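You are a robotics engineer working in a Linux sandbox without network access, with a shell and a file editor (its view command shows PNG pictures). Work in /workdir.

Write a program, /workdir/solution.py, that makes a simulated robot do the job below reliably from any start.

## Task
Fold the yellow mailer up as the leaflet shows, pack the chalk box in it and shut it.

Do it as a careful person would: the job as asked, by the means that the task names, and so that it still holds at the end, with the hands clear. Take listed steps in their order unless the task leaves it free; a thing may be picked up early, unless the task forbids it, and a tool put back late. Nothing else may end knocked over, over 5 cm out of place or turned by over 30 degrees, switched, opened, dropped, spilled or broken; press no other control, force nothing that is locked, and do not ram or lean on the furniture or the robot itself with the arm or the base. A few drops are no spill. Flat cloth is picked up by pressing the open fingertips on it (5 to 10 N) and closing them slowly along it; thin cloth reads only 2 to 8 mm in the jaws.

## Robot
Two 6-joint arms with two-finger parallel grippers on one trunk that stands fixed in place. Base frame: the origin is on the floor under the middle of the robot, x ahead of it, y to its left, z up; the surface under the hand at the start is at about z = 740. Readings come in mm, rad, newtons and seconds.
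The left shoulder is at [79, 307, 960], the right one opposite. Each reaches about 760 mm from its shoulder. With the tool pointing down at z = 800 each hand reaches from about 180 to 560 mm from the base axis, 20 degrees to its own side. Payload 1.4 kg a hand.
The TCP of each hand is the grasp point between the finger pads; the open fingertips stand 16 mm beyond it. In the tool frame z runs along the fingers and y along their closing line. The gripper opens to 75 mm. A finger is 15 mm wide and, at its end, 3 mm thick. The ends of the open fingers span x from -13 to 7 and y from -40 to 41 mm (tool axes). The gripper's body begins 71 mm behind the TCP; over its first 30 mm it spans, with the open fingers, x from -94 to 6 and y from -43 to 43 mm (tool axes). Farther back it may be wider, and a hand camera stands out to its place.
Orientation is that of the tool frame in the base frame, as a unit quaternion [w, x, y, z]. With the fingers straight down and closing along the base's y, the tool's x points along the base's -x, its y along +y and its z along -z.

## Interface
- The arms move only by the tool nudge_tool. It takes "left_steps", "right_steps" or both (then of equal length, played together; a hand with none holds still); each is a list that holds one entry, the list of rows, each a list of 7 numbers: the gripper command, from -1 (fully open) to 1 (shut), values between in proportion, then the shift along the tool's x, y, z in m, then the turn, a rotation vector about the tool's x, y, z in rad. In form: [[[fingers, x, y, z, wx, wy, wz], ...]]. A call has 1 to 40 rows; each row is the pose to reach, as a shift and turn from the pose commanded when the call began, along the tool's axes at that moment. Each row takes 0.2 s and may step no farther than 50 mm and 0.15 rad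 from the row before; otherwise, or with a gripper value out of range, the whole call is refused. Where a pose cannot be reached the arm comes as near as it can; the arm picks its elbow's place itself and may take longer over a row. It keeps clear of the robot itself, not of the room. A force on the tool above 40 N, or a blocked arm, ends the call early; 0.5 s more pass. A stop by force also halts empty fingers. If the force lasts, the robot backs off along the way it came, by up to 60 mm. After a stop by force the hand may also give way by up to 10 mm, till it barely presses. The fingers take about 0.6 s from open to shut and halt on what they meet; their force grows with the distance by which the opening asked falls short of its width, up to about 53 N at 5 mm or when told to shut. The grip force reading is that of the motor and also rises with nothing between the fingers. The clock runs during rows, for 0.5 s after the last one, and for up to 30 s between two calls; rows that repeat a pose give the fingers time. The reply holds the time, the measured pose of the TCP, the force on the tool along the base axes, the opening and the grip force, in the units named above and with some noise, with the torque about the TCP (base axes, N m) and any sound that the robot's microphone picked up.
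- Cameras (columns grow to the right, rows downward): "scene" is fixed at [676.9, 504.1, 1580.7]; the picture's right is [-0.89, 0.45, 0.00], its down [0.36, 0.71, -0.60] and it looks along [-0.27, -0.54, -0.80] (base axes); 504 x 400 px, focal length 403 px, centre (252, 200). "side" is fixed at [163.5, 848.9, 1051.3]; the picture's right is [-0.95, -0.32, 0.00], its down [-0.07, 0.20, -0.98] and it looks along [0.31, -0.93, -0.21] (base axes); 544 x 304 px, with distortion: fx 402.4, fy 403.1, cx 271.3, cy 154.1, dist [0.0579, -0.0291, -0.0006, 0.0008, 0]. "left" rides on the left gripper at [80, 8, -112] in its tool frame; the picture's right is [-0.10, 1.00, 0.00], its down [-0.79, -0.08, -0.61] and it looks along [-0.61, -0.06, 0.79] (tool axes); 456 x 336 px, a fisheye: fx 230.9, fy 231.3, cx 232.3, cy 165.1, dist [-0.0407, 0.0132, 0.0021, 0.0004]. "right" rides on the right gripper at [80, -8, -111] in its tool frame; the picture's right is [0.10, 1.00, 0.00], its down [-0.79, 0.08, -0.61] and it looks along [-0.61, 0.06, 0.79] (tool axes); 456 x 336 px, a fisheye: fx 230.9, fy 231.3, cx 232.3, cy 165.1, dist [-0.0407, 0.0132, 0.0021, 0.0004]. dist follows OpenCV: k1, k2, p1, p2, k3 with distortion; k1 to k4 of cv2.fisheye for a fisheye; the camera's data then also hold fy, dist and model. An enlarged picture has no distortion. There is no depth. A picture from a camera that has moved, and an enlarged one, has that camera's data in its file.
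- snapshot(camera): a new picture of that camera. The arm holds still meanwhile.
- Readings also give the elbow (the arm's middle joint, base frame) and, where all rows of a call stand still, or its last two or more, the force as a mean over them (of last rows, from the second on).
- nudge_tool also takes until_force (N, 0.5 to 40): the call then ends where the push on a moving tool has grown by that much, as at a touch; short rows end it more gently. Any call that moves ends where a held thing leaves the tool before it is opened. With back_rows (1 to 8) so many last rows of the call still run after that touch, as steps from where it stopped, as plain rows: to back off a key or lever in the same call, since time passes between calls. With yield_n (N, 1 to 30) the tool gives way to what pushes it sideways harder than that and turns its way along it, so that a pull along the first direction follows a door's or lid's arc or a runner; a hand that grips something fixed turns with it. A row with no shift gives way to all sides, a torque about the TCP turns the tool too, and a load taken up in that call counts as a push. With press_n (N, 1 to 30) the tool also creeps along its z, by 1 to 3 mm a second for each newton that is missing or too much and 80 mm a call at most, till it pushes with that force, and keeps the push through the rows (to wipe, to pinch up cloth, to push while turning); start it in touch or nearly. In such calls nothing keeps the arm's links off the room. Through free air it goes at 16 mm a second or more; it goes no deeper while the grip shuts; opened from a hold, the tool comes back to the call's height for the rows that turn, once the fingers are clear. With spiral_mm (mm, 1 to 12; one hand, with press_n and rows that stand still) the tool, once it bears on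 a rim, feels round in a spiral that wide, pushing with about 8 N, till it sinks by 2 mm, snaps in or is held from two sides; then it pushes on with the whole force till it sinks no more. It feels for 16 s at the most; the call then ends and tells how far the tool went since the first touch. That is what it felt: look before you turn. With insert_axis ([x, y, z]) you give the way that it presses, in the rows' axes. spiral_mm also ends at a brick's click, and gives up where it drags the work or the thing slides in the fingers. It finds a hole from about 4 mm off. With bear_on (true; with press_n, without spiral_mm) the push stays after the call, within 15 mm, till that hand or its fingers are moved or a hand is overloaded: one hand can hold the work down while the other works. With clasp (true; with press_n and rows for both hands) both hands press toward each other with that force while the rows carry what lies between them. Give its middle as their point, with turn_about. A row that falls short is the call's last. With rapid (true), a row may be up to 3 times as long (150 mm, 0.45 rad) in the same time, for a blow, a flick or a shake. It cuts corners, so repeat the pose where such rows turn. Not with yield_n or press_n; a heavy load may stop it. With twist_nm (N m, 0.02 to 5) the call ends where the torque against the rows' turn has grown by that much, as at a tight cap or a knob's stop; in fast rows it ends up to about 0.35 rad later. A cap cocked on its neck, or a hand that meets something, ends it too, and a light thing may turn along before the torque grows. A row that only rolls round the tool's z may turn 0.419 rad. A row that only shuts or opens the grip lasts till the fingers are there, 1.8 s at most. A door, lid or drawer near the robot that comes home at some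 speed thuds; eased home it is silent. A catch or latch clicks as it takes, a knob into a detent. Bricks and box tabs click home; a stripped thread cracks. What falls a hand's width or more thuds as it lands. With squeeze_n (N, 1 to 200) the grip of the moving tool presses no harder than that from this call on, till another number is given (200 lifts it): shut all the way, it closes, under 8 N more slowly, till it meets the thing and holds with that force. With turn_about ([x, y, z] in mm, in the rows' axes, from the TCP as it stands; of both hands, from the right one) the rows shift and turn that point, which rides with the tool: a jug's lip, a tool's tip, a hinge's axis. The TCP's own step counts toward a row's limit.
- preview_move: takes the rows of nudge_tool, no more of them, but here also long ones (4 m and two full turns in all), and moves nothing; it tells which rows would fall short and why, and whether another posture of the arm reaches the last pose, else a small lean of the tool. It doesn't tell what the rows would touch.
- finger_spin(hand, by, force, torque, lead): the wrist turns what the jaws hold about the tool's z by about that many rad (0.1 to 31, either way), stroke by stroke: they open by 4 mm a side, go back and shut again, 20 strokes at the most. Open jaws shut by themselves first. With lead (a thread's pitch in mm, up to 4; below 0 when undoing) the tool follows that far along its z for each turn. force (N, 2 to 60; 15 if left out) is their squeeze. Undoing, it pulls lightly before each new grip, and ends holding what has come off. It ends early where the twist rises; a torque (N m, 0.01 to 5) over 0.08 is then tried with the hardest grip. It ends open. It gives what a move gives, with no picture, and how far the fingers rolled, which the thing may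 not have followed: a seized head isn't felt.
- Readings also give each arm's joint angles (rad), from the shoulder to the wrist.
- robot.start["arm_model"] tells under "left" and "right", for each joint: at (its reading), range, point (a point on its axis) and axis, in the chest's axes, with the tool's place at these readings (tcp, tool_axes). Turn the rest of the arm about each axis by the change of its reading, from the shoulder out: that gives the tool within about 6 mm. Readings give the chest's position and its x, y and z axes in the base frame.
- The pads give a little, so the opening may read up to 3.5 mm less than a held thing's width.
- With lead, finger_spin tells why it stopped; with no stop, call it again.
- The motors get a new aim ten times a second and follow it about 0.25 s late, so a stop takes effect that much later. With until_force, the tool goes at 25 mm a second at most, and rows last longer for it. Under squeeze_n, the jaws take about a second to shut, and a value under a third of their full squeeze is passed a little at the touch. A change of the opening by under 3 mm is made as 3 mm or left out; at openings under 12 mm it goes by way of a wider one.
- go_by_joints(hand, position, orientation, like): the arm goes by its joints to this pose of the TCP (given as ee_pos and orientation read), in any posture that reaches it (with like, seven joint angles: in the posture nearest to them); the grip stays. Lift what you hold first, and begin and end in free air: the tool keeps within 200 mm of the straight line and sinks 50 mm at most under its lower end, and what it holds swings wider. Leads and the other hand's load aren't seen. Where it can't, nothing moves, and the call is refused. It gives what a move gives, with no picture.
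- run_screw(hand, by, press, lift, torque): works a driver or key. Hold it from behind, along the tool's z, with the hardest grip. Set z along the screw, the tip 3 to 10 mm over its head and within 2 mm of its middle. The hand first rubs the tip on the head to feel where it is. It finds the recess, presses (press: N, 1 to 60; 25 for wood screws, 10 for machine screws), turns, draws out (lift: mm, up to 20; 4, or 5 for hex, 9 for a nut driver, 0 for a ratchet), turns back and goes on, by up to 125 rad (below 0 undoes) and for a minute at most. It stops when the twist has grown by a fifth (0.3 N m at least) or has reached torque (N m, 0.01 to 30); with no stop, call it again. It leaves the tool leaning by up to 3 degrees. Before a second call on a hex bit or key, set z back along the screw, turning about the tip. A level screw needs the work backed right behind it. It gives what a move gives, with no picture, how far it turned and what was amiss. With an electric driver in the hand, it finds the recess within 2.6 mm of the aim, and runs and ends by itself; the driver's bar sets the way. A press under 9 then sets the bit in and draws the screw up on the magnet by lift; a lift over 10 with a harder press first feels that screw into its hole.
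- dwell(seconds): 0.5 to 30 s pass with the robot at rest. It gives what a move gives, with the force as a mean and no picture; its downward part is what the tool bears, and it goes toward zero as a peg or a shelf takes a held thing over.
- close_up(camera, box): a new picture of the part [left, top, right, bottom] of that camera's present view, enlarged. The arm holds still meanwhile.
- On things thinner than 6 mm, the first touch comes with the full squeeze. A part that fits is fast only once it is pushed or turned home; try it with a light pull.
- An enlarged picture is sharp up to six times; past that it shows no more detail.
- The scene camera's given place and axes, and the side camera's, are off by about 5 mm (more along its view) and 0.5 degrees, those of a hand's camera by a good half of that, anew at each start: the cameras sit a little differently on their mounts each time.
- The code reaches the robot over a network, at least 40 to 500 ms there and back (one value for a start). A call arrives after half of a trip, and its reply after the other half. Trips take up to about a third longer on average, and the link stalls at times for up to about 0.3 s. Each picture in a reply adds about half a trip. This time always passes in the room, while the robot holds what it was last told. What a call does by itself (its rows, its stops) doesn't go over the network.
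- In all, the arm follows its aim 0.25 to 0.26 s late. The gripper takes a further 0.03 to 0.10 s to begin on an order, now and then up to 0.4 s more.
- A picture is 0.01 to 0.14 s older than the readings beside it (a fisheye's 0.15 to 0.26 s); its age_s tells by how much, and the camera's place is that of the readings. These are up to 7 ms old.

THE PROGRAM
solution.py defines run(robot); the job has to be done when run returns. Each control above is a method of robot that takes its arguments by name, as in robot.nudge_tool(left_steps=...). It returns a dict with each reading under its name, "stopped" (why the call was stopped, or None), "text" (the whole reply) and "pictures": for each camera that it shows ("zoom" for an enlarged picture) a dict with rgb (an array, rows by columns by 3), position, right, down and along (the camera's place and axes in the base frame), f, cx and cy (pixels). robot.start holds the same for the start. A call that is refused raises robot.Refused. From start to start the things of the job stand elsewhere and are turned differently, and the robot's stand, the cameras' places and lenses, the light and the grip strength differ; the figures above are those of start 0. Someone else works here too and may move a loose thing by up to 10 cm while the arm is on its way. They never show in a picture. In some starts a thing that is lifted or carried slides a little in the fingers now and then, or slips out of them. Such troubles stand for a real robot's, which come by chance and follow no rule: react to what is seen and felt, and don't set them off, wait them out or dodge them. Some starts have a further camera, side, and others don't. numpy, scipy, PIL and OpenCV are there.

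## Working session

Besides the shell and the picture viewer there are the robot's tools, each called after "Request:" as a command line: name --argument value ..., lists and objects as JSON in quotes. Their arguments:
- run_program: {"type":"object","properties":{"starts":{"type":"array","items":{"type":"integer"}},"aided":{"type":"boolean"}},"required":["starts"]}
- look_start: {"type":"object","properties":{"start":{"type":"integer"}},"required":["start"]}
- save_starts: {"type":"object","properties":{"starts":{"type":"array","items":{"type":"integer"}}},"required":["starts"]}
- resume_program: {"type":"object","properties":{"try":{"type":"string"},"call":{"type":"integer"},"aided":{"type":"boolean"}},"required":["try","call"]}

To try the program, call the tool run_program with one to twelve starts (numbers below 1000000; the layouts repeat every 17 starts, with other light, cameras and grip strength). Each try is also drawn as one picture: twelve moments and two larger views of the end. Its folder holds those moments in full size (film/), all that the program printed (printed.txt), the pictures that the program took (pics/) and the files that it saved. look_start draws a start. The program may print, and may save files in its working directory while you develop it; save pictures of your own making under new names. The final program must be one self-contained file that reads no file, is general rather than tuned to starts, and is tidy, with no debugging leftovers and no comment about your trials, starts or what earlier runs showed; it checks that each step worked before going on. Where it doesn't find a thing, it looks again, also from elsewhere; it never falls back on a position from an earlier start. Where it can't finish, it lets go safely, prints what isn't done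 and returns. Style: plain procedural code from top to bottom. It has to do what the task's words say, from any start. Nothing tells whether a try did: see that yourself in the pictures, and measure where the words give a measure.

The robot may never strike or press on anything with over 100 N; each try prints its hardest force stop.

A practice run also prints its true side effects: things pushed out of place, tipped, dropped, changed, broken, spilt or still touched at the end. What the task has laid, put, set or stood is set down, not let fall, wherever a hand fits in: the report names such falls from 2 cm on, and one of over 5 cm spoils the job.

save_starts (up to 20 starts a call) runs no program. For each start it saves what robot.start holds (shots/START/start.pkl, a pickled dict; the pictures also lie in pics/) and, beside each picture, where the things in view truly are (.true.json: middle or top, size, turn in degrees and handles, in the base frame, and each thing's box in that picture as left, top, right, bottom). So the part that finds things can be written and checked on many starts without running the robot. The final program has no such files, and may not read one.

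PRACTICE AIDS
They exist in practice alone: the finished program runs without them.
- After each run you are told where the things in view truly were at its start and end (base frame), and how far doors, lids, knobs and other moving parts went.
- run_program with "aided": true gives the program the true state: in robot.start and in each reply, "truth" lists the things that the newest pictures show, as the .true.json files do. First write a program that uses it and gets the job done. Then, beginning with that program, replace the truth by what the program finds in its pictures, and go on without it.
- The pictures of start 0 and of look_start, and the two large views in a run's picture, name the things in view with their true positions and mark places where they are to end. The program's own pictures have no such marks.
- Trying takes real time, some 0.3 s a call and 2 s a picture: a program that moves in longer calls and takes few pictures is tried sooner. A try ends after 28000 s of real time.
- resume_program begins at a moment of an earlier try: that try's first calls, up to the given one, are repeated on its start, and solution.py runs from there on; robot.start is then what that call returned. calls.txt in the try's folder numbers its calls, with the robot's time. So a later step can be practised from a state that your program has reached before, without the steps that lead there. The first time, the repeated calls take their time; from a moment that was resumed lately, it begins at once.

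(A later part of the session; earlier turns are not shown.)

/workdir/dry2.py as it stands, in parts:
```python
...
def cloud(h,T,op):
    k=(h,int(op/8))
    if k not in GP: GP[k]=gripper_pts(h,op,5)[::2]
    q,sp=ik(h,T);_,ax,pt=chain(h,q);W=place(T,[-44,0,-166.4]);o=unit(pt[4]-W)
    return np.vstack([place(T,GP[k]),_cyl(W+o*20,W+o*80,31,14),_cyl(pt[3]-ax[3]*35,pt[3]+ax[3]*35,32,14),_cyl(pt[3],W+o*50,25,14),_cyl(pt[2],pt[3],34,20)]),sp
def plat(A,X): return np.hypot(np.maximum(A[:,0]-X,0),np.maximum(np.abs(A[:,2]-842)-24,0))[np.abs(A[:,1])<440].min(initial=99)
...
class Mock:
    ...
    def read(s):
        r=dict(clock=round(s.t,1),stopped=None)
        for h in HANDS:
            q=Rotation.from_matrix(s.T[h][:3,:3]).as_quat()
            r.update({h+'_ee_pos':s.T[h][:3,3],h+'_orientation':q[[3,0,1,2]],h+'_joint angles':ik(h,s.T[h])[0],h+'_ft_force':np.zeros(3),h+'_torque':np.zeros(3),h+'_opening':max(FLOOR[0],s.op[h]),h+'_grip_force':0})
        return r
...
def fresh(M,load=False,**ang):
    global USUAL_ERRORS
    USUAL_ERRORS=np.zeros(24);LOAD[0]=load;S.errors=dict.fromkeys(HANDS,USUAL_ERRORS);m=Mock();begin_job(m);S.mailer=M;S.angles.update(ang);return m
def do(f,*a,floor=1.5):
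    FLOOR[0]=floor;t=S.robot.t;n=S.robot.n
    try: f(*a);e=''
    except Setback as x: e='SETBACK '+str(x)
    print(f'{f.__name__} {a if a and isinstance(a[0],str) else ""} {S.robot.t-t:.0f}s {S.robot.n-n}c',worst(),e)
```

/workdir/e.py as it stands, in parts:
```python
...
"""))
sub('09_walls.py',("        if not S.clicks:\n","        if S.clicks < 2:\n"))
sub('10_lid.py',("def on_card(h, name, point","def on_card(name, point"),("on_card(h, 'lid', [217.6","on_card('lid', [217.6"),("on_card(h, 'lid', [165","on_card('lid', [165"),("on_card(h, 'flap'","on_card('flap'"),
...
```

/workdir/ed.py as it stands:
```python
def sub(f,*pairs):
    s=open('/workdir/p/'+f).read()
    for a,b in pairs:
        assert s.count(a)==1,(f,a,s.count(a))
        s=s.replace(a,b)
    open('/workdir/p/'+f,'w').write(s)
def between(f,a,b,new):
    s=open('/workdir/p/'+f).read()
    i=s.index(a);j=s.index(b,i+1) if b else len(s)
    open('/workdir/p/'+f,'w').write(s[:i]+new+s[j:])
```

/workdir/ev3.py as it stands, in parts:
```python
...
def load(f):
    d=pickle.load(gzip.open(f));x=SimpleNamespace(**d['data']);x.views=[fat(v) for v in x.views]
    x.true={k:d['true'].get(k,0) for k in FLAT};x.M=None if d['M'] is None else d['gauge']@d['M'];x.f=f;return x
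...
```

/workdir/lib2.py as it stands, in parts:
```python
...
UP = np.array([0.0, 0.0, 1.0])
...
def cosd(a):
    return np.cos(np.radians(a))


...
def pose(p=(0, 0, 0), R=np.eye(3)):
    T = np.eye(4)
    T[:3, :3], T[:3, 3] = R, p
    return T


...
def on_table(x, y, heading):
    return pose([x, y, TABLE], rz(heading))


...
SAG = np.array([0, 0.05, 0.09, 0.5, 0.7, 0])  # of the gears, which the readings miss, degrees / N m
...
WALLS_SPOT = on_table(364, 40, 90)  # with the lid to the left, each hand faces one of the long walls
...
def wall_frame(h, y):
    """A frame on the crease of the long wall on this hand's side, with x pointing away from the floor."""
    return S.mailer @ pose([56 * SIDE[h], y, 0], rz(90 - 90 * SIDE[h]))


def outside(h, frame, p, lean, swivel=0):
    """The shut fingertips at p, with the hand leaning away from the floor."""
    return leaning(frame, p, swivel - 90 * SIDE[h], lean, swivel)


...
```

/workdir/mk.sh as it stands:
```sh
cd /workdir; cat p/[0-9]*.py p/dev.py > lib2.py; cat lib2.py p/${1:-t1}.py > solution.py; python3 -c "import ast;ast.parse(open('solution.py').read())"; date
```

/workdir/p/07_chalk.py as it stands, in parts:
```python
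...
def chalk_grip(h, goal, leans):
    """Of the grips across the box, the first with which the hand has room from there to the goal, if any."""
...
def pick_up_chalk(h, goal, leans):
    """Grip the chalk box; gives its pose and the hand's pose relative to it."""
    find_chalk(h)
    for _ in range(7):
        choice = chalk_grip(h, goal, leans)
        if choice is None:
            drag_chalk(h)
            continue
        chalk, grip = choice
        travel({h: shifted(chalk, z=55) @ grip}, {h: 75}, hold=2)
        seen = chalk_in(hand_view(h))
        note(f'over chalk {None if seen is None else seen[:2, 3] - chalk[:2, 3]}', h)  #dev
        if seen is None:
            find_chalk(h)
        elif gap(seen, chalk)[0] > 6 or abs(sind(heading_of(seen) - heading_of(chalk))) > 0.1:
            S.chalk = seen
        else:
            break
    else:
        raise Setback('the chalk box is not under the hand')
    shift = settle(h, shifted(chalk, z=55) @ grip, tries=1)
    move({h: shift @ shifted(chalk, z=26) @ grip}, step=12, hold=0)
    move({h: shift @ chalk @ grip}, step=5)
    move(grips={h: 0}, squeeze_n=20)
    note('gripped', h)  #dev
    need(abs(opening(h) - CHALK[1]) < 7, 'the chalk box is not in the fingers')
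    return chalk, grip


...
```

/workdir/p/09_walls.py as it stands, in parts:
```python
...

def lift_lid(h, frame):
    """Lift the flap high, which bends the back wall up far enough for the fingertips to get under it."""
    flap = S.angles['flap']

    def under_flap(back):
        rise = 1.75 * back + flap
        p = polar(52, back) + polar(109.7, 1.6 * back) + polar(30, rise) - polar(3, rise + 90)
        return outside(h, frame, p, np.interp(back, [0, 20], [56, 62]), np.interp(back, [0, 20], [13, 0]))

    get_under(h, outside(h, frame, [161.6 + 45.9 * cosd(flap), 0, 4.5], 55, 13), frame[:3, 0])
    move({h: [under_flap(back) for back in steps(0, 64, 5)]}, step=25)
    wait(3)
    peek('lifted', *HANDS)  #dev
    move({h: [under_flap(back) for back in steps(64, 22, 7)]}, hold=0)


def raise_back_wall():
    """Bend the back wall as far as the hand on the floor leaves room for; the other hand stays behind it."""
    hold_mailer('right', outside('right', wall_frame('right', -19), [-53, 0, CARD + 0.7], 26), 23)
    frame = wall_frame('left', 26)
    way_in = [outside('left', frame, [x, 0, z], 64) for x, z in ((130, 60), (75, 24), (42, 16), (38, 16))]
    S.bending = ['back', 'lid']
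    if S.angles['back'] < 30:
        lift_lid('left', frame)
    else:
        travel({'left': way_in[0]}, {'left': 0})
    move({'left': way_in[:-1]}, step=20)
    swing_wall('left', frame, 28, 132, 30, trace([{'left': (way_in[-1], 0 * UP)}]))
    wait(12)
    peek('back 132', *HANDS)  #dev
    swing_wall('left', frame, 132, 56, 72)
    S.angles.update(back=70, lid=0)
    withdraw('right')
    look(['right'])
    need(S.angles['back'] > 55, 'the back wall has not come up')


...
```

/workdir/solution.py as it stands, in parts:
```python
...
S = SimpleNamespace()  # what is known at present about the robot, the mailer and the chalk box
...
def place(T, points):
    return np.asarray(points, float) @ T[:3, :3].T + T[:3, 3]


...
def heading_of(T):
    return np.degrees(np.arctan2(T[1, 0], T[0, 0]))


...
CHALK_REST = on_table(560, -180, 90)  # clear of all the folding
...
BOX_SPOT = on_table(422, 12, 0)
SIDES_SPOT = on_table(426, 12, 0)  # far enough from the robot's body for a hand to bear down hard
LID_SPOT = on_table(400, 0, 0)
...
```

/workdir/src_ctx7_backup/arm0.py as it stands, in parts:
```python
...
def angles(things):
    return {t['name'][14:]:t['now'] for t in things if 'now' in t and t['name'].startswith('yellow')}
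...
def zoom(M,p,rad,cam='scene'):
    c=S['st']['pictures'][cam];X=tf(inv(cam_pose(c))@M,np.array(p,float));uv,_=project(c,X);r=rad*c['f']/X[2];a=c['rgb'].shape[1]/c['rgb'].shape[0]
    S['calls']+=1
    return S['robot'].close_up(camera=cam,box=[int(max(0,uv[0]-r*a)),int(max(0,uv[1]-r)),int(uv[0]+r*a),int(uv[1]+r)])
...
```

```bash
cd /workdir; cat /tmp/bash_jobs.1000/5ab5bffb912f/stdout | tail -18; cat > e6.py <<'E'
import glob,json,sys,numpy as np,cv2
from PIL import Image
d=sys.argv[1]
for f in sorted(glob.glob(d+'/pics/*zoom.png'))+sorted(glob.glob(d+'/pics/*scene.png')):
    L=json.load(open(f[:-3]+'json'));im=cv2.GaussianBlur(np.array(Image.open(f).convert('RGB')).astype('f4'),(0,0),1)
    r,g,b=cv2.split(im);m=((g>r*1.02)&(g<1.35*r)&(b<.5*g)&(g>50)).astype('u1')
    n,lab,st,c=cv2.connectedComponentsWithStats(m)
    if n<2: continue
    k=1+st[1:,4].argmax()
    if st[k,4]<200: continue
    x,y,w,h,a=st[k];u,v=x+w/2,y+h/2
    if x<2 or y<2 or x+w>im.shape[1]-2 or y+h>im.shape[0]-2: continue
    ray=np.array(L['along'])+np.array(L['right'])*(u-L['cx'])/L['f']+np.array(L['down'])*(v-L['cy'])/L['f'];p=np.array(L['position'])
    print(f[-12:-9],(p+ray*(773-p[2])/ray[2])[:2].round(),w,h,end=' | ')
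E
python e6.py runs/071_start216; ls runs/071_start216/film
```

```text
2 [375.0, -218.0] -179.0 : 15 15 15 15 15 15 
3 [404.0, -200.0] 35.0 : 15 13 15 15 15 15 
4 [338.0, -98.0] 33.0 : 15 14 15 15 15 15 
5 [515.0, -186.0] 64.0 : 15 15 15 15 15 15 
6 [444.0, -188.0] 1.0 : 15 15 15 15 15 15 
7 [578.0, -76.0] -13.0 : 15 15 -34 15 15 1 
8 [415.0, -145.0] -44.0 : 15 15 15 15 15 15 
9 [305.0, -177.0] -25.0 : 15 3 15 15 3 15 
10 [484.0, -80.0] -121.0 : 15 15 15 15 15 15 
11 [355.0, -111.0] 172.0 : 15 15 15 15 15 15 
12 [387.0, -152.0] 139.0 : 15 15 15 15 15 15 
13 [292.0, -92.0] 59.0 : 15 0 15 15 0 15 
14 [644.0, -101.0] 151.0 : 15 15 -620 15 15 -543 
15 [242.0, -260.0] 35.0 : 0 -24 13 0 -4 10 
16 [399.0, -85.0] -126.0 : 15 15 15 15 15 15 
15 15 15 15 15 15 10 15 15 
15 15 15 15 15 15 15 15 15 
15 15 15 15 15 15 10 15 15 
00_0s.png
01_58s.png
02_126s.png
03_195s.png
04_283s.png
05_401s.png
06_496s.png
07_702s.png
08_865s.png
09_1186s.png
10_1398s.png
11_1618s.png
```

View /workdir/runs/071_start216/film.png

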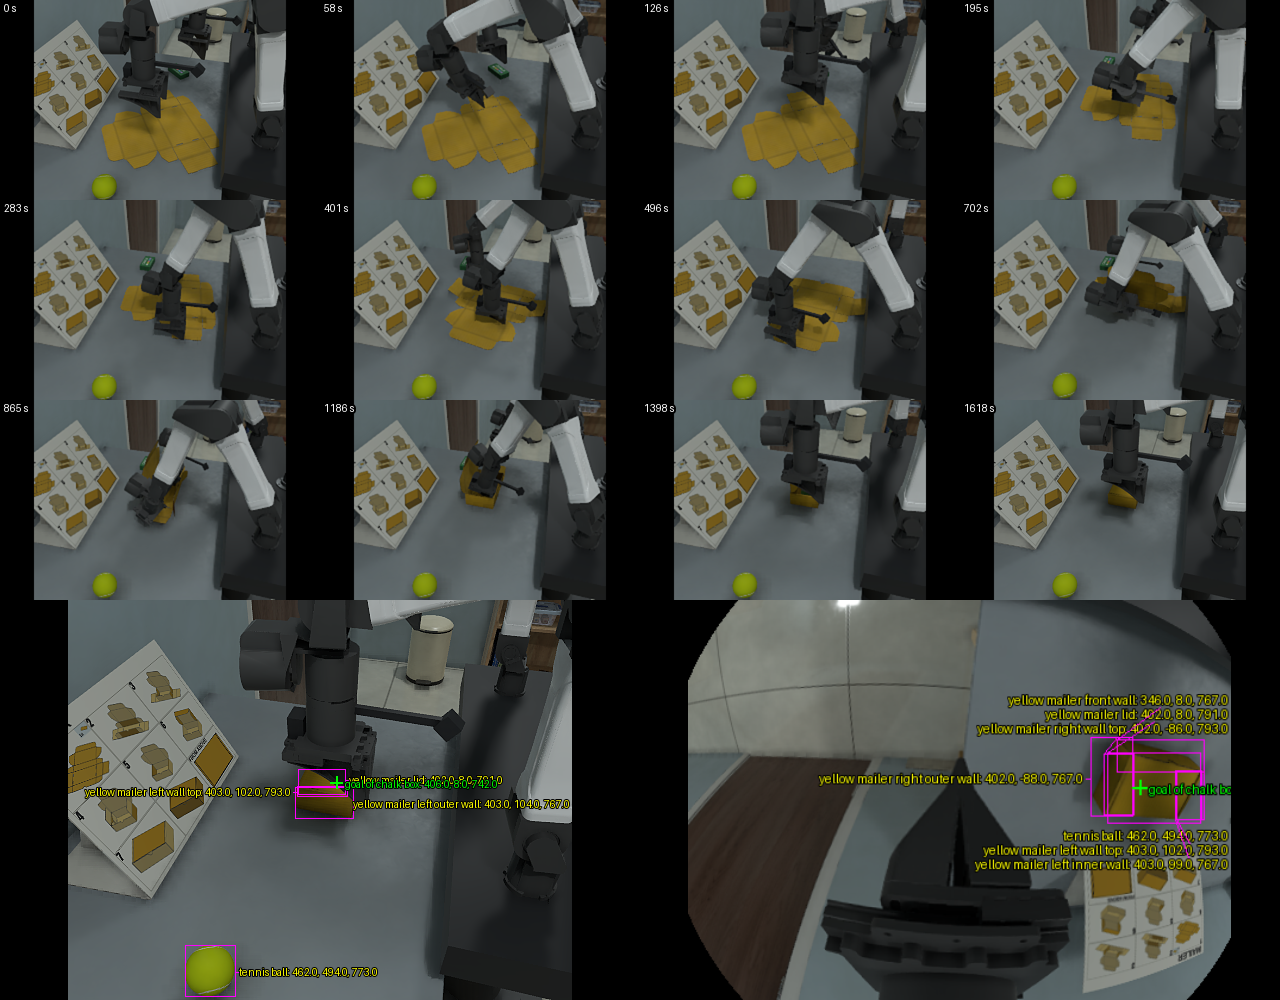

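```bash
cd /workdir; kill -- -$(cat /tmp/bash_jobs.1000/5ab5bffb912f/pid) 2>/dev/null; cat d4.py | head -40; cat > e7.py <<'E'
exec(open('dry2.py').read())
U=np.r_[0, 0, 0, 1.5, 0, 0, np.zeros(6), SAG, 7, 0, -2, 0, -0.6, 0]
BS=np.array([(462,499,773),(450,495,773),(473,413,773),(481,458,773),(494,399,773)])
for M in (WALLS_SPOT,on_table(380,55,84),on_table(348,30,96)):
  fresh(M)
  for fy,lean,sw in ((26,55,13),(26,55,20),(26,55,27),(36,55,13),(36,55,20),(26,48,13),(26,48,20),(26,44,20),(16,48,27)):
    frame=wall_frame('left',fy);T=outside('left',frame,[161.6+45.9*cosd(18),0,4.5],lean,sw);o=frame[:3,0]
    P=[pose(20*o+50*UP)@T,pose(16*o+25*UP)@T,pose(12*o)@T,pose(-10*o)@T]
    C=[cloud('left',p,0) for p in P];A=np.vstack([c[0] for c in C])
    print(M[:2,3],fy,lean,sw,'ball',(np.linalg.norm(A[:,None]-BS,axis=2).min(0)-33).round(),'body',round(plat(A,180)),'spare',round(min(c[1] for c in C),2))
E
python e7.py
```

```text
exec(open('dry2.py').read())
for load in (False,True):
    print('LOAD',load);fresh(on_table(310,35,4),load);S.setbacks=0;S.first_spot=S.mailer;S.chalk=CHALK_REST;PARKED[0]=True
    for h in HANDS: do(raise_side_edge,h,floor=62)
    do(raise_front_edge,floor=62);do(raise_flap_edge,floor=62);do(fold_front_wall);do(fold_back_wall)
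    for h in HANDS: do(fold_ears,h)
    for h in HANDS: do(fold_side_wall,h)
    do(press_tabs_home,'left');PARKED[0]=False
    do(pack_chalk,floor=52)
    for f in (crease_wings,crease_flap,flatten_wings,lower_lid,shut_lid): do(f)
    print(S.robot.t)
[364.  40.] 26 55 13 ball [23. 12. 21. 36. 41.] body 31 spare 0.62
[364.  40.] 26 55 20 ball [38. 28. 31. 50. 51.] body 20 spare 0.59
[364.  40.] 26 55 27 ball [56. 45. 41. 60. 61.] body 11 spare 0.58
[364.  40.] 36 55 13 ball [31. 20. 31. 45. 50.] body 21 spare 0.62
[364.  40.] 36 55 20 ball [47. 36. 41. 59. 60.] body 10 spare 0.6
[364.  40.] 26 48 13 ball [34. 24. 21. 40. 41.] body 33 spare 0.71
[364.  40.] 26 48 20 ball [47. 38. 31. 51. 50.] body 23 spare 0.7
[364.  40.] 26 44 20 ball [54. 45. 31. 51. 50.] body 25 spare 0.77
[364.  40.] 16 48 27 ball [55. 43. 32. 51. 51.] body 25 spare 0.7
[380.  55.] 26 55 13 ball [-18. -15. -32. -10. -10.] body 85 spare 0.37
[380.  55.] 26 55 20 ball [ -9. -10. -21.  -5.   0.] body 72 spare 0.54
[380.  55.] 26 55 27 ball [  6.   2. -10.   3.  11.] body 62 spare 0.59
[380.  55.] 36 55 13 ball [-17. -16. -23.  -5.  -1.] body 75 spare 0.38
[380.  55.] 36 55 20 ball [ -3.  -8. -12.   3.  10.] body 62 spare 0.54
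[380.  55.] 26 48 13 ball [  5.   9. -31.  -8. -10.] body 85 spare 0.48
[380.  55.] 26 48 20 ball [ 11.  12. -20.  -6.   1.] body 74 spare 0.63
[380.  55.] 26 44 20 ball [ 23.  17. -18.  -5.   1.] body 75 spare 0.67
[380.  55.] 16 48 27 ball [ 15.   9. -17.  -4.   2.] body 74 spare 0.7
[348.  30.] 26 55 13 ball [78. 66. 75. 90. 94.] body 0 spare 0.6
[348.  30.] 26 55 20 ball [ 95.  84.  85. 105. 103.] body 0 spare 0.58
[348.  30.] 26 55 27 ball [114. 102.  94. 114. 112.] body 0 spare 0.52
[348.  30.] 36 55 13 ball [ 87.  75.  85.  99. 103.] body 0 spare 0.61
[348.  30.] 36 55 20 ball [104.  93.  94. 115. 113.] body 0 spare 0.59
[348.  30.] 26 48 13 ball [85. 73. 75. 95. 93.] body 0 spare 0.7
[348.  30.] 26 48 20 ball [100.  89.  84. 105. 102.] body 0 spare 0.6
[348.  30.] 26 44 20 ball [103.  92.  84. 106. 101.] body 0 spare 0.58
[348.  30.] 16 48 27 ball [107.  95.  83. 105. 101.] body 0 spare 0.53
```

```bash
cd /workdir; for f in runs/06[7-9]*/log.txt runs/070*/log.txt; do awk '/look[0-9]+ q/{l=$0} /lifted/{split(l,a," "); print FILENAME, a[4],a[5],a[6],a[7]}' $f; done | sed 's/runs.//;s/.log.txt//' | column -c 200; grep -n "'flap'" p/03_model.py | head
```

```text
43:        'flap': make_panel('lid', (217.6, 0), (0, -1), whole(flap)),bash: column: command not found
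```

```bash
cd /workdir; for f in runs/06[7-9]*/log.txt runs/070*/log.txt; do awk '/look[0-9]+ q/{l=$0} /lifted/{split(l,a," "); printf "%s %s %s %s | ", FILENAME, a[4],a[5],a[6]}' $f; done | sed 's/runs.//g;s/.log.txt//g'; sed -n 15,50p p/03_model.py
```

```text
067_start18 M[366 32] 83 | 067_start18 M[415 -21] -2 | 067_start19 M[364 42] 87 | 067_start19 M[418 13] -2 | 067_start21 M[366 49] 85 | 067_start26 M[367 43] 86 | 067_start26 M[414 4] 2 | 067_start27 M[362 44] 86 | 067_start28 M[365 20] 86 | 067_start28 M[403 4] 0 | 067_start30 M[366 54] 87 | 067_start30 M[413 19] -2 | 067_start31 M[359 44] 83 | 067_start31 M[423 8] 1 | 067_start32 M[365 46] 86 | 067_start32 M[407 3] -1 | 067_start33 M[368 38] 88 | 067_start34 M[360 33] 85 | 067_start34 M[407 5] -1 | 067_start37 M[365 40] 87 | 067_start37 M[410 0] 0 | 069_start7 M[399 -9] 6 | 070_start102 M[360 56] 84 | 070_start102 M[409 3] -1 | 070_start103 M[360 33] 86 | 070_start103 M[401 1] -1 | 070_start106 M[364 49] 86 | 070_start107 M[358 52] 85 | 070_start107 M[404 9] -1 | 070_start108 M[364 60] 84 | 070_start108 M[406 10] -1 | 070_start109 M[361 44] 85 | 070_start109 M[409 6] 0 | 070_start110 M[364 46] 87 | 070_start110 M[417 15] 0 | 070_start112 M[362 45] 84 | 070_start112 M[409 5] 0 | 070_start113 M[367 36] 84 | 070_start113 M[415 8] -0 | 070_start114 M[364 33] 89 | 070_start114 M[404 4] -1 | 070_start116 M[359 54] 84 | 070_start116 M[403 2] 0 | 070_start118 M[367 41] 88 | 070_start118 M[415 7] 0 |         outward += [turning * unit([b[1] - a[1], a[0] - b[0], 0])] * n
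    corner = outline.min(0) - 2
    mask = np.zeros(np.ceil(2 * (outline.max(0) + 2 - corner)).astype(int)[::-1], 'u1')
    cv2.fillPoly(mask, [np.round(2 * (outline - corner)).astype('i4')], 1)
    rows, columns = np.nonzero(mask[20::40, 20::40])
    face = np.c_[corner + 10 + 20 * np.c_[columns, rows], np.full(len(rows), CARD / 2)]
    return SimpleNamespace(parent=parent, hinge=np.array([*hinge, CARD / 2]), axis=np.array([*axis, 0.0]),
                           rim=np.array(rim), outward=np.array(outward), face=face, corner=corner, mask=mask)


def make_panels():
    def whole(half):
        return half + [(x, -y) for x, y in half[::-1]]

    notch = [(-107.2, 10.5), (-101.8, 9.1), (-98, 5.2), (-96.7, 0)]
    flap = [(217.6, 82.6), (241, 82.6), (249.6, 80.9), (256.9, 76), (261.8, 68.7), (263.5, 60)]
    ear = np.array([(57.8, 93.3), (58.5, 140.6), (62.2, 143.8), (90.2, 143.8), (104.3, 118.8), (106.2, 93.3)])
    outer = np.array([(-56, 95.6), (-56, 147.2), (56, 147.2), (56, 95.6)])
    top = np.array([(-53.3, 147.2), (-53.2, 152.6), (53.2, 152.6), (53.3, 147.2)])
    inner = [(53.2, 152.6), (50.6, 201.2), (39.5, 201.2), (38, 202.8), (21.5, 202.8), (20, 201.2)]
    inner = np.array(inner + [(-x, y) for x, y in inner[::-1]])
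    wing = np.array([(110, 87.2), (112, 96), (117.3, 104.7), (124, 111.3), (132, 117.5), (156, 130.1),
                     (196.6, 130.1), (212, 87.2)])
    panels = {
        'floor': make_panel(None, (0, 0), (1, 0), whole([(-56, 95.6), (56, 95.6)])),
        'front': make_panel('floor', (-56, 0), (0, 1), whole([(-56, 93.1), (-107.2, 93.1)] + notch)),
        'back': make_panel('floor', (56, 0), (0, -1), whole([(56, 93.1), (107.9, 93.1)])),
        'lid': make_panel('back', (107.9, 0), (0, -1), whole([(107.9, 87.2), (217.6, 87.2)])),
        'flap': make_panel('lid', (217.6, 0), (0, -1), whole(flap)),
    }
    for side, s in SIDE.items():
        for name, parent, y, outline in (('front ear', 'front', 93.3, ear * [-1, 1]), ('back ear', 'back', 93.3, ear),
                                         ('outer', 'floor', 95.6, outer), ('top', side + ' outer', 147.7, top),
                                         ('inner', side + ' top', 152.6, inner), ('wing', 'lid', 87.4, wing)):
            panels[f'{side} {name}'] = make_panel(parent, (0, y * s), (s, 0), outline * [1, s])
    return panels
```

```bash
cd /workdir; python - <<'E'
from ed import *
sub('09_walls.py',
('''def lift_lid(h, frame):
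    """Lift the flap high, which bends the back wall up far enough for the fingertips to get under it."""
    flap = S.angles['flap']
''','''def lift_lid(h):
    """Lift the flap high, which bends the back wall up far enough for the fingertips to get under it.

    The low hand keeps close to the robot's body, and so off the things at the side of the table.
    """
    frame = wall_frame(h, np.clip(place(S.mailer, [261, 0, 0])[0] - 336, 0, 50))
    flap, swivel = S.angles['flap'], 108 - heading_of(S.mailer)
'''),
("np.interp(back, [0, 20], [13, 0]))","np.interp(back, [5, 25], [swivel, 0]))"),
("4.5], 55, 13), frame[:3, 0])","4.5], 55, swivel), frame[:3, 0])"),
("lift_lid('left', frame)","lift_lid('left')"))
sub('07_chalk.py',
('''    for _ in range(7):
        choice = chalk_grip(h, goal, leans)
        if choice is None:
''','''    for attempt in range(7):
        choice = chalk_grip(h, goal, leans)
        if choice is None or attempt == 3:
'''),
('''    """Grip the chalk box; gives its pose and the hand's pose relative to it."""''',
'''    """Grip the chalk box; gives its pose and the hand's pose relative to it.

    Where the hand has no room, or keeps losing sight of the box, it first drags the box elsewhere.
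    """'''))
E
sh mk.sh; cp sol_071.py solution.py
cat > e8.py <<'E'
exec(open('dry2.py').read())
BALLS=np.array([(462,499,773),(450,495,773),(468,408,773),(476,453,773),(489,394,773),(535,378,773)])
def worst():
    o=' '.join(f'{k}={v:.0f}@{w}' for k,(v,w) in WORST.items() if v<(45 if k=='arms' else 10 if 'spare' in k else 40 if 'ball' in k else 18));WORST.clear();return o
for M in (WALLS_SPOT,on_table(364,60,84),on_table(367,36,83),on_table(380,55,84),on_table(352,30,95)):
    print(M[:2,3],heading_of(M))
    fresh(M);S.setbacks=0;S.angles.update(front=18);do(raise_flap_edge,floor=62)
    S.mailer=M;S.angles.update(front=88,flap=18);do(raise_back_wall)
E
python e8.py
```

```text
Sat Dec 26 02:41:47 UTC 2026
[364.  40.] 90.0
raise_flap_edge  23s 13c  
raise_back_wall  59s 29c l:ball=14@raise_back_wall:1417 [468 408] at[443. 394. 810.] tool[-105.   60. -172.] arms=40@swing_wall:1337 2/2 L[-80, -43, -58] R[-39, 43, -72] 
[364.  60.] 84.0
raise_flap_edge  22s 13c l:ball=32@nip:1254 [489 394] at[484. 344. 814.] tool[-90.  61. -58.] 
raise_back_wall  59s 29c l:ball=-10@raise_back_wall:1417 [468 408] at[463. 396. 793.] tool[ -90.   72. -156.] arms=40@swing_wall:1337 2/2 L[-100, -43, -58] R[-60, 43, -72] 
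[367.  36.] 83.0
raise_flap_edge  23s 13c  
raise_back_wall  59s 29c l:ball=0@raise_back_wall:1417 [489 394] at[479. 381. 802.] tool[ -95.   69. -170.] arms=40@swing_wall:1337 2/2 L[-100, -43, -58] R[-60, 43, -72] 
[380.  55.] 84.0
raise_flap_edge  23s 13c l:ball=29@nip:1254 [535 378] at[510. 337. 814.] tool[-100.   61.  -58.] 
raise_back_wall  59s 29c l:ball=-10@raise_back_wall:1417 [489 394] at[482. 391. 794.] tool[ -92.   70. -157.] arms=40@swing_wall:1337 2/2 L[-80, -43, -58] R[-39, 43, -72] 
[352.  30.] 95.0
raise_flap_edge  23s 13c  
raise_back_wall  59s 29c l:body=12@get_under:1381T l:ball=34@get_under:1382 [468 408] at[403. 395. 781.] tool[-100.    8.  -58.] arms=40@swing_wall:1337 2/2 L[-39, -43, -58] R[1, 43, -72] 
```

```bash
cd /workdir; python - <<'E'
from ed import *
sub('09_walls.py',
("np.interp(back, [5, 25], [swivel, 0]))","np.interp(back, [22, 50], [swivel, 0]))"),
('''    way_in = [outside('left', frame, [x, 0, z], 64) for x, z in ((130, 60), (75, 24), (42, 16), (38, 16))]
''','''    way_in = [outside('left', frame, [x, y, z], 64, swivel)
              for x, y, z, swivel in ((130, 10, 60, 19), (75, 5, 24, 11), (42, 0, 16, 0), (38, 0, 16, 0))]
'''))
E
sh mk.sh; cp sol_071.py solution.py; python e8.py
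```

```text
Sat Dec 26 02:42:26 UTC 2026
[364.  40.] 90.0
raise_flap_edge  23s 13c  
raise_back_wall  59s 29c l:body=9@raise_back_wall:1418 l:ball=24@get_under:1382 [450 495] at[404. 484. 806.] tool[-118.   31. -135.] arms=40@swing_wall:1337 2/2 L[-90, -43, -58] R[-50, 43, -72] 
[364.  60.] 84.0
raise_flap_edge  22s 13c l:ball=32@nip:1254 [489 394] at[484. 344. 814.] tool[-90.  61. -58.] 
raise_back_wall  59s 29c l:ball=8@raise_back_wall:1418 [468 408] at[445. 393. 803.] tool[-115.   48. -172.] arms=40@swing_wall:1337 2/2 L[-70, -43, -58] R[-29, 43, -72] 
[367.  36.] 83.0
raise_flap_edge  23s 13c  
raise_back_wall  59s 29c l:ball=10@get_under:1382 [468 408] at[426. 406. 781.] tool[-100.    8.  -58.] arms=40@swing_wall:1337 2/2 L[-100, -43, -58] R[-60, 43, -72] 
[380.  55.] 84.0
raise_flap_edge  23s 13c l:ball=29@nip:1254 [535 378] at[510. 337. 814.] tool[-100.   61.  -58.] 
raise_back_wall  59s 29c l:ball=4@get_under:1384 [468 408] at[434. 415. 785.] tool[-100.    3.  -58.] arms=40@swing_wall:1337 2/2 L[-70, -43, -58] R[-29, 43, -72] 
[352.  30.] 95.0
raise_flap_edge  23s 13c  
raise_back_wall  59s 29c l:body=0@raise_back_wall:1418 l:ball=34@get_under:1382 [468 408] at[403. 395. 781.] tool[-100.    8.  -58.] arms=40@swing_wall:1337 2/2 L[-90, -43, -58] R[-50, 43, -72] 
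```

```bash
cd /workdir; python - <<'E'
from ed import *
sub('09_walls.py',
('''def lift_lid(h):
    """Lift the flap high, which bends the back wall up far enough for the fingertips to get under it.

    The low hand keeps close to the robot's body, and so off the things at the side of the table.
    """
    frame = wall_frame(h, np.clip(place(S.mailer, [261, 0, 0])[0] - 336, 0, 50))
    flap, swivel = S.angles['flap'], 108 - heading_of(S.mailer)
''','''def lift_lid(h, frame, swivel):
    """Lift the flap high, which bends the back wall up far enough for the fingertips to get under it."""
    flap = S.angles['flap']
'''),
("lift_lid('left')","lift_lid('left', lane, swivel)"),
('''    way_in = [outside('left', frame, [x, y, z], 64, swivel)
              for x, y, z, swivel in ((130, 10, 60, 19), (75, 5, 24, 11), (42, 0, 16, 0), (38, 0, 16, 0))]
''','''    # Far out the low hand keeps close to the robot's body, and so off the things at the side of the table.
    lane = wall_frame('left', np.clip(place(S.mailer, [261, 0, 0])[0] - 336, 0, 54))
    swivel = 108 - heading_of(S.mailer)
    way_in = [outside('left', lane, [130, 0, 60], 60, swivel - 3), outside('left', frame, [75, 0, 24], 64, swivel / 2)]
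    way_in += [outside('left', frame, [x, 0, 16], 64) for x in (42, 38)]
'''))
E
sh mk.sh; cp sol_071.py solution.py; python e8.py
```

```text
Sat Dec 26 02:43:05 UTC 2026
[364.  40.] 90.0
raise_flap_edge  23s 13c  
raise_back_wall  59s 29c l:ball=24@get_under:1382 [450 495] at[404. 484. 806.] tool[-118.   31. -135.] arms=40@swing_wall:1337 2/2 L[-90, -43, -58] R[-50, 43, -72] 
[364.  60.] 84.0
raise_flap_edge  22s 13c l:ball=32@nip:1254 [489 394] at[484. 344. 814.] tool[-90.  61. -58.] 
raise_back_wall  59s 29c l:ball=8@raise_back_wall:1417 [468 408] at[448. 393. 806.] tool[-117.   45. -172.] arms=40@swing_wall:1337 2/2 L[-90, -43, -58] R[-50, 43, -72] 
[367.  36.] 83.0
raise_flap_edge  23s 13c  
raise_back_wall  59s 29c l:ball=14@get_under:1382 [468 408] at[422. 406. 781.] tool[-100.    8.  -58.] arms=40@swing_wall:1337 2/2 L[-50, -43, -58] R[-9, 43, -72] 
[380.  55.] 84.0
raise_flap_edge  23s 13c l:ball=29@nip:1254 [535 378] at[510. 337. 814.] tool[-100.   61.  -58.] 
raise_back_wall  59s 29c l:ball=7@get_under:1384 [468 408] at[430. 415. 785.] tool[-100.    3.  -58.] arms=40@swing_wall:1337 2/2 L[-100, -43, -58] R[-60, 43, -72] 
[352.  30.] 95.0
raise_flap_edge  23s 13c  
raise_back_wall  59s 29c l:body=10@raise_back_wall:1417 l:ball=34@get_under:1382 [468 408] at[403. 395. 781.] tool[-100.    8.  -58.] arms=40@swing_wall:1337 2/2 L[-50, -43, -58] R[-9, 43, -72] 
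```

```bash
cd /workdir; python - <<'E'
from ed import *
sub('09_walls.py',("64, swivel / 2)]","64, swivel - 8)]"))
E
sh mk.sh; cp sol_071.py solution.py; cat > e9.py <<'E'
exec(open('dry2.py').read())
BALLS=np.array([(462,499,773),(450,495,773),(468,408,773),(476,453,773),(489,394,773),(535,378,773)])
def worst():
    o=' '.join(f'{k}={v:.0f}@{w}' for k,(v,w) in WORST.items() if 'ball' in k and v<40);WORST.clear();return o
for dx,dy,a in ((0,0,0),(5,9,3),(5,9,-3)):
    print(dx,dy,a)
    def at(M): S.mailer=on_table(M[0,3]+dx,M[1,3]+dy,heading_of(M)+a)
    fresh(WALLS_SPOT);S.setbacks=0;S.chalk=CHALK_REST;at(WALLS_SPOT);S.angles.update({'front':88,'back':88,'flap':18,'left inner':20,'right inner':20})
    do(bring_box,BOX_SPOT);at(BOX_SPOT);do(fold_ears,'left');do(fold_ears,'right');at(SIDES_SPOT)
    do(fold_side_wall,'left');do(fold_side_wall,'right');at(LID_SPOT)
    for f in (crease_wings,crease_flap,flatten_wings,lower_lid,shut_lid): do(f)
E
timeout 500 python e9.py
```

```text
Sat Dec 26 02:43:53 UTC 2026
0 0 0
bring_box  19s 7c  
fold_ears ('left',) 69s 32c  
fold_ears ('right',) 70s 32c  
fold_side_wall ('left',) 54s 30c l:ball=22@get_under:1382 [489 394] at[466. 344. 778.] tool[-87.  42. -84.] 
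fold_side_wall ('right',) 54s 30c  
crease_wings  33s 10c  
crease_flap  24s 9c  
flatten_wings  19s 7c  
lower_lid  26s 6c  
shut_lid  51s 21c  
5 9 3
bring_box  19s 7c  
fold_ears ('left',) 69s 32c  
fold_ears ('right',) 71s 32c  
fold_side_wall ('left',) 54s 30c l:ball=16@get_under:1382 [489 394] at[470. 349. 773.] tool[-100.   43.  -72.] 
fold_side_wall ('right',) 54s 30c  
crease_wings  34s 10c  
crease_flap  24s 9c  
flatten_wings  20s 7c l:ball=33@flatten_wings:1708 [489 394] at[461. 335. 783.] tool[  98.   21. -130.] 
lower_lid  26s 6c  
shut_lid  51s 21c  
5 9 -3
bring_box  19s 7c  
fold_ears ('left',) 70s 32c l:ball=39@fold_ear:1466 [535 378] at[530. 314. 805.] tool[-100.   43.  -58.] 
fold_ears ('right',) 70s 32c  
fold_side_wall ('left',) 53s 30c l:ball=11@get_under:1382 [489 394] at[488. 350. 778.] tool[-87.  42. -84.] 
fold_side_wall ('right',) 54s 30c  
crease_wings  34s 10c  
crease_flap  24s 9c  
flatten_wings  20s 7c l:ball=32@flatten_wings:1708 [535 378] at[495. 328. 783.] tool[  98.   21. -130.] 
lower_lid  26s 6c  
shut_lid  51s 21c  
```

```bash
cd /workdir; sh mkfinal.sh; cp solution.py sol_072.py; diff sol_071.py sol_072.py
```

```text
undefined set()
unused set()
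1855 lines; long: []
[]
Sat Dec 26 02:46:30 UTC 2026
1056c1056
<     """Of the grips across the box, the first with which the hand has room both there and at the goal."""
---
>     """Of the grips across the box, the first with which the hand has room from there to the goal, if any."""
1058c1058
<         poses = [shifted(T, z=z) @ choice[1] for T in (choice[0], goal) for z in (0, 60)]
---
>         poses = [shifted(mix(choice[0], goal, t), z=z) @ choice[1] for t in (0, 0.5, 1) for z in (0, 60)]
1066,1067c1066,1086
<     need(merit(best) > -10, 'the chalk box is out of reach')
<     return best
---
>     return best if merit(best) > 5 else None
> 
> 
> def drag_chalk(h):
>     """Drag the box a little toward open table, with the fingertips on its top."""
>     def merit(T):
>         return min(25, *(min(room(P), 150 * slack(h, P)) for P in (T, shifted(T, z=50), pose(way) @ T)))
> 
>     way = 80 * unit([430, 230 * SIDE[h], TABLE] - S.chalk[:3, 3])
>     top = place(S.chalk, CHALK[2] * UP) + way / 9
>     T = max((aim(h, BASE, top * [1, SIDE[h], 1], 0, out, near)
>              for out, near in ((0, 0), (0, -15), (0, -30), (15, 15), (20, 30), (25, 45), (25, 58))), key=merit)
>     need(merit(T) > 0, 'the chalk box is out of reach')
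>     travel({h: shifted(T, z=50)}, {h: 0})
>     move({h: shifted(T, z=10)}, hold=0)
>     move({h: loaded(h, T, -7 * UP)}, step=8)
>     move({h: loaded(h, pose(way) @ T, 3.5 * unit(way) - 7 * UP)}, step=14)
>     S.chalk = pose(way) @ S.chalk
>     withdraw(h)
>     look([h])
>     find_chalk(h)
1071c1090,1093
<     """Grip the chalk box; gives its pose and the hand's pose relative to it."""
---
>     """Grip the chalk box; gives its pose and the hand's pose relative to it.
> 
>     Where the hand has no room, or keeps losing sight of the box, it first drags the box elsewhere.
>     """
1073,1074c1095,1100
<     for _ in range(6):
<         chalk, grip = chalk_grip(h, goal, leans)
---
>     for attempt in range(7):
>         choice = chalk_grip(h, goal, leans)
>         if choice is None or attempt == 3:
>             drag_chalk(h)
>             continue
>         chalk, grip = choice
1347c1373
< def lift_lid(h, frame):
---
> def lift_lid(h, frame, swivel):
1354c1380
<         return outside(h, frame, p, np.interp(back, [0, 20], [56, 62]), np.interp(back, [0, 20], [13, 0]))
---
>         return outside(h, frame, p, np.interp(back, [0, 20], [56, 62]), np.interp(back, [22, 50], [swivel, 0]))
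1356c1382
<     get_under(h, outside(h, frame, [161.6 + 45.9 * cosd(flap), 0, 4.5], 55, 13), frame[:3, 0])
---
>     get_under(h, outside(h, frame, [161.6 + 45.9 * cosd(flap), 0, 4.5], 55, swivel), frame[:3, 0])
1366c1392,1396
<     way_in = [outside('left', frame, [x, 0, z], 64) for x, z in ((130, 60), (75, 24), (42, 16), (38, 16))]
---
>     # Far out the low hand keeps close to the robot's body, and so off the things at the side of the table.
>     lane = wall_frame('left', np.clip(place(S.mailer, [261, 0, 0])[0] - 336, 0, 54))
>     swivel = 108 - heading_of(S.mailer)
>     way_in = [outside('left', lane, [130, 0, 60], 60, swivel - 3), outside('left', frame, [75, 0, 24], 64, swivel - 8)]
>     way_in += [outside('left', frame, [x, 0, 16], 64) for x in (42, 38)]
1369c1399
<         lift_lid('left', frame)
---
>         lift_lid('left', lane, swivel)
```

Request:
run_program --starts '[213,321,314,315,318,309,312,313,316,317,307,320]'

```text
start 213: the program ran to its end; ended at 1433 s after 551 calls; force stops 0; side effects: none; picture: runs/072_start213/film.png
truly, at the start (base frame, mm): yellow mailer middle [311.0, 85.0, 741.0], turned -86.0 degrees; chalk box middle [305.0, -177.0, 752.0], turned -25.0 degrees; yellow mailer inside top [315.0, 85.0, 742.0], turned -86.0 degrees; yellow mailer right front ear middle [240.0, -39.0, 741.0], turned to -0.0 degrees (shut 90.0, open 0.0); yellow mailer right wall top middle [323.0, -65.0, 741.0], turned to 0.0 degrees (shut 90.0, open 0.0); yellow mailer right inner wall middle [325.0, -93.0, 741.0], turned to 0.0 degrees (shut 90.0, open 0.0); yellow mailer right outer wall middle [321.0, -37.0, 741.0], turned to 0.0 degrees (shut 90.0, open 0.0); yellow mailer left outer wall middle [302.0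, 206.0, 741.0], turned to 0.0 degrees (shut 90.0, open 0.0); yellow mailer front wall middle [230.0, 79.0, 741.0], turned to 0.0 degrees (shut 90.0, open 0.0); yellow mailer left wall top middle [299.0, 235.0, 741.0], turned to 0.0 degrees (shut 90.0, open 0.0); yellow mailer left front ear middle [222.0, 196.0, 741.0], turned to -0.0 degrees (shut 90.0, open 0.0); yellow mailer back wall middle [393.0, 91.0, 741.0], turned to -0.0 degrees (shut 90.0, open 0.0); yellow mailer left back ear middle [382.0, 209.0, 741.0], turned to 0.0 degrees (shut 90.0, open 0.0); yellow mailer left inner wall middle [297.0, 262.0, 741.0], turned to 0.0 degrees (shut 90.0, open 0.0); yellow mailer right back ear middle [400.0, -26.0, 741.0], turned to 0.0 degrees (shut 90.0, open 0.0); yellow mailer lid middle [474.0, 97.0, 741.0], turned to -0.0 degrees (shut 90.0, open 0.0)
truly, at the end (base frame, mm): yellow mailer middle [399.0, 14.0, 741.0], turned -93.0 degrees; chalk box middle [416.0, 2.0, 754.0], turned 90.0 degrees; yellow mailer inside top [403.0, 14.0, 742.0], turned -93.0 degrees; tennis ball middle [475.0, 411.0, 773.0], turned 74.0 degrees; yellow mailer left wall top middle [404.0, 108.0, 793.0], turned to 88.7 degrees (shut 90.0, open 0.0); yellow mailer left outer wall middle [404.0, 110.0, 767.0], turned to 89.5 degrees (shut 90.0, open 0.0); yellow mailer right wall top middle [394.0, -80.0, 793.0], turned to 89.8 degrees (shut 90.0, open 0.0); yellow mailer left inner wall middle [404.0, 105.0, 768.0], turned to 90.5 degrees (shut 90.0, open 0.0); yellow mailer left lid wing middle [402.0, 98.0, 772.0], turned to 101.0 degrees (shut 90.0, open 0.0); yellow mailer right front ear middle [362.0, -78.0, 766.0], turned to 89.5 degrees (shut 90.0, open 0.0); yellow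 mailer right outer wall middle [394.0, -82.0, 767.0], turned to 89.5 degrees (shut 90.0, open 0.0); yellow mailer left back ear middle [435.0, 106.0, 765.0], turned to 89.5 degrees (shut 90.0, open 0.0); yellow mailer right inner wall middle [394.0, -77.0, 768.0], turned to 89.4 degrees (shut 90.0, open 0.0); yellow mailer right lid wing middle [393.0, -70.0, 772.0], turned to 101.1 degrees (shut 90.0, open 0.0); yellow mailer right back ear middle [425.0, -81.0, 765.0], turned to 89.5 degrees (shut 90.0, open 0.0); yellow mailer front wall middle [343.0, 17.0, 767.0], turned to 89.1 degrees (shut 90.0, open 0.0)
truly, parts that move: yellow mailer right front ear turns from 90 (shut) to 0 (open) degrees: -0 at the start, -46.9 to 151.5 on the way, 89.5 at the end; yellow mailer right wall top turns from 90 (shut) to 0 (open) degrees: 0 at the start, -0.8 to 100.3 on the way, 89.8 at the end; yellow mailer right inner wall turns from 90 (shut) to 0 (open) degrees: 0 at the start, -0.8 to 107.3 on the way, 89.4 at the end; yellow mailer right outer wall turns from 90 (shut) to 0 (open) degrees: 0 at the start, -0.2 to 90.5 on the way, 89.5 at the end; yellow mailer left outer wall turns from 90 (shut) to 0 (open) degrees: 0 at the start, -0.2 to 90.5 on the way, 89.5 at the end; yellow mailer front wall turns from 90 (shut) to 0 (open) degrees: 0 at the start, 0 to 153.6 on the way, 89.1 at the end; yellow mailer left wall top turns from 90 (shut) to 0 (open) degrees: 0 at the start, -1.5 to 101 on the way, 88.7 at the end; yellow mailer left front ear turns from 90 (shut) to 0 (open) degrees: -0 at the start, -46.9 to 151.5 on the way, 89.5 at the end
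The chalk box is packed and the mailer is shut.

start 321: the program ran to its end; ended at 943 s after 312 calls; force stops 0; side effects: none; picture: runs/072_start321/film.png
truly, at the start (base frame, mm): yellow mailer middle [295.0, 62.0, 741.0], turned -64.0 degrees; chalk box middle [242.0, -260.0, 752.0], turned 35.0 degrees; yellow mailer inside top [299.0, 64.0, 742.0], turned -64.0 degrees; yellow mailer back wall middle [369.0, 99.0, 741.0], turned to -0.0 degrees (shut 90.0, open 0.0); yellow mailer left outer wall middle [241.0, 171.0, 741.0], turned to -0.0 degrees (shut 90.0, open 0.0); yellow mailer left back ear middle [315.0, 203.0, 741.0], turned to 0.0 degrees (shut 90.0, open 0.0); yellow mailer front wall middle [222.0, 26.0, 741.0], turned to 0.0 degrees (shut 90.0, open 0.0); yellow mailer left wall top middle [228.0, 197.0, 741.0], turned to 0.0 degrees (shut 90.0, open 0.0); yellow mailer lid middle [441.0, 135.0, 741.0], turned to -0.0 degrees (shut 90.0, open 0.0); yellow mailer left front ear middle [171.0, 132.0, 741.0], turned to -0.0 degrees (shut 90.0, open 0.0); yellow mailer right back ear middle [420.0, -8.0, 741.0], turned to 0.0 degrees (shut 90.0, open 0.0); yellow mailer left lid wing middle [395.0, 231.0, 741.0], turned to 0.0 degrees (shut 90.0, open 0.0); yellow mailer right outer wall middle [349.0, -47.0, 741.0], turned to 0.0 degrees (shut 90.0, open 0.0); yellow mailer left inner wall middle [216.0, 222.0, 741.0], turned to 0.0 degrees (shut 90.0, open 0.0); yellow mailer right wall top middle [362.0, -73.0, 741.0], turned to 0.0 degrees (shut 90.0, open 0.0); yellow mailer right front ear middle [275.0, -79.0, 741.0], turned to -0.0 degrees (shut 90.0, open 0.0)
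truly, at the end (base frame, mm): yellow mailer middle [354.0, 40.0, 741.0], turned -5.0 degrees; chalk box middle [548.0, -182.0, 752.0], turned 89.0 degrees; yellow mailer inside top [354.0, 44.0, 742.0], turned -5.0 degrees; yellow mailer tuck flap middle [373.0, 279.0, 749.0], turned to 19.8 degrees (shut 90.0, open 0.0); yellow mailer left lid wing middle [261.0, 213.0, 741.0], turned to 0.3 degrees (shut 90.0, open 0.0); yellow mailer lid middle [367.0, 202.0, 741.0], turned to -0.0 degrees (shut 90.0, open 0.0); yellow mailer left back ear middle [243.0, 130.0, 741.0], turned to 0.2 degrees (shut 90.0, open 0.0); yellow mailer back wall middle [360.0, 122.0, 741.0], turned to 0.0 degrees (shut 90.0, open 0.0); yellow mailer right lid wing middle [474.0, 196.0, 741.0], turned to 0.2 degrees (shut 90.0, open 0.0); tennis ball middle [558.0, 439.0, 773.0], turned 123.0 degrees; bed knob middle [234.0, 615.0, 753.0], turned 90.0 degrees; yellow mailer left outer wall middle [232.0, 50.0, 741.0], turned to 0.1 degrees (shut 90.0, open 0.0); yellow mailer front wall middle [347.0, -40.0, 750.0], turned to 21.5 degrees (shut 90.0, open 0.0); yellow mailer left inner wall middle [178.0, 54.0, 750.0], turned to 20.9 degrees (shut 90.0, open 0.0); yellow mailer right back ear middle [478.0, 111.0, 741.0], turned to 0.2 degrees (shut 90.0, open 0.0); yellow mailer left wall top middle [204.0, 52.0, 741.0], turned to -0.6 degrees (shut 90.0, open 0.0)
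truly, parts that move: yellow mailer back wall turns from 90 (shut) to 0 (open) degrees: -0 at the start, -0.1 to 0.1 on the way, 0 at the end; yellow mailer left outer wall turns from 90 (shut) to 0 (open) degrees: -0 at the start, -0.2 to 0.4 on the way, 0.1 at the end; yellow mailer left back ear turns from 90 (shut) to 0 (open) degrees: 0 at the start, -0.1 to 0.3 on the way, 0.2 at the end; yellow mailer front wall turns from 90 (shut) to 0 (open) degrees: 0 at the start, 0 to 44 on the way, 21.5 at the end; yellow mailer left wall top turns from 90 (shut) to 0 (open) degrees: 0 at the start, -0.8 to 11.1 on the way, -0.6 at the end; yellow mailer lid turns from 90 (shut) to 0 (open) degrees: -0 at the start, -0.2 to 0.1 on the way, -0 at the end; yellow mailer left front ear turns from 90 (shut) to 0 (open) degrees: -0 at the start, -0 to 0.5 on the way, 0.4 at the end; yellow mailer right back ear turns from 90 (shut) to 0 (open) degrees: 0 at the start, 0 to 0.3 on the way, 0.2 at the end
Trying again: the mailer has moved
Trying again: the mailer has moved
Trying again: the mailer has moved
Trying again: the mailer has moved
Trying again: the mailer has moved
Trying again: the mailer has moved
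The job is not done: the mailer has moved

start 314: the program ran to its end; ended at 1492 s after 590 calls; force stops 0; side effects: none; picture: runs/072_start314/film.png
truly, at the start (base frame, mm): yellow mailer middle [304.0, 116.0, 741.0], turned -84.0 degrees; chalk box middle [415.0, -145.0, 752.0], turned -44.0 degrees; yellow mailer inside top [308.0, 117.0, 742.0], turned -84.0 degrees; yellow mailer right inner wall middle [322.0, -61.0, 741.0], turned to 0.0 degrees (shut 90.0, open 0.0); yellow mailer right wall top middle [319.0, -33.0, 741.0], turned to 0.0 degrees (shut 90.0, open 0.0); yellow mailer right outer wall middle [316.0, -5.0, 741.0], turned to 0.0 degrees (shut 90.0, open 0.0); yellow mailer right back ear middle [396.0, 8.0, 741.0], turned to 0.0 degrees (shut 90.0, open 0.0); yellow mailer right front ear middle [236.0, -9.0, 741.0], turned to -0.0 degrees (shut 90.0, open 0.0); yellow mailer left back ear middle [371.0, 242.0, 741.0], turned to 0.0 degrees (shut 90.0, open 0.0); yellow mailer left outer wall middle [291.0, 238.0, 741.0], turned to 0.0 degrees (shut 90.0, open 0.0); yellow mailer left wall top middle [288.0, 266.0, 741.0], turned to 0.0 degrees (shut 90.0, open 0.0); yellow mailer left inner wall middle [285.0, 293.0, 741.0], turned to 0.0 degrees (shut 90.0, open 0.0); yellow mailer back wall middle [385.0, 125.0, 741.0], turned to -0.0 degrees (shut 90.0, open 0.0); yellow mailer right lid wing middle [479.0, 28.0, 741.0], turned to 0.0 degrees (shut 90.0, open 0.0); yellow mailer left front ear middle [211.0, 225.0, 741.0], turned to -0.0 degrees (shut 90.0, open 0.0); yellow mailer left lid wing middle [456.0, 240.0, 741.0], turned to 0.0 degrees (shut 90.0, open 0.0)
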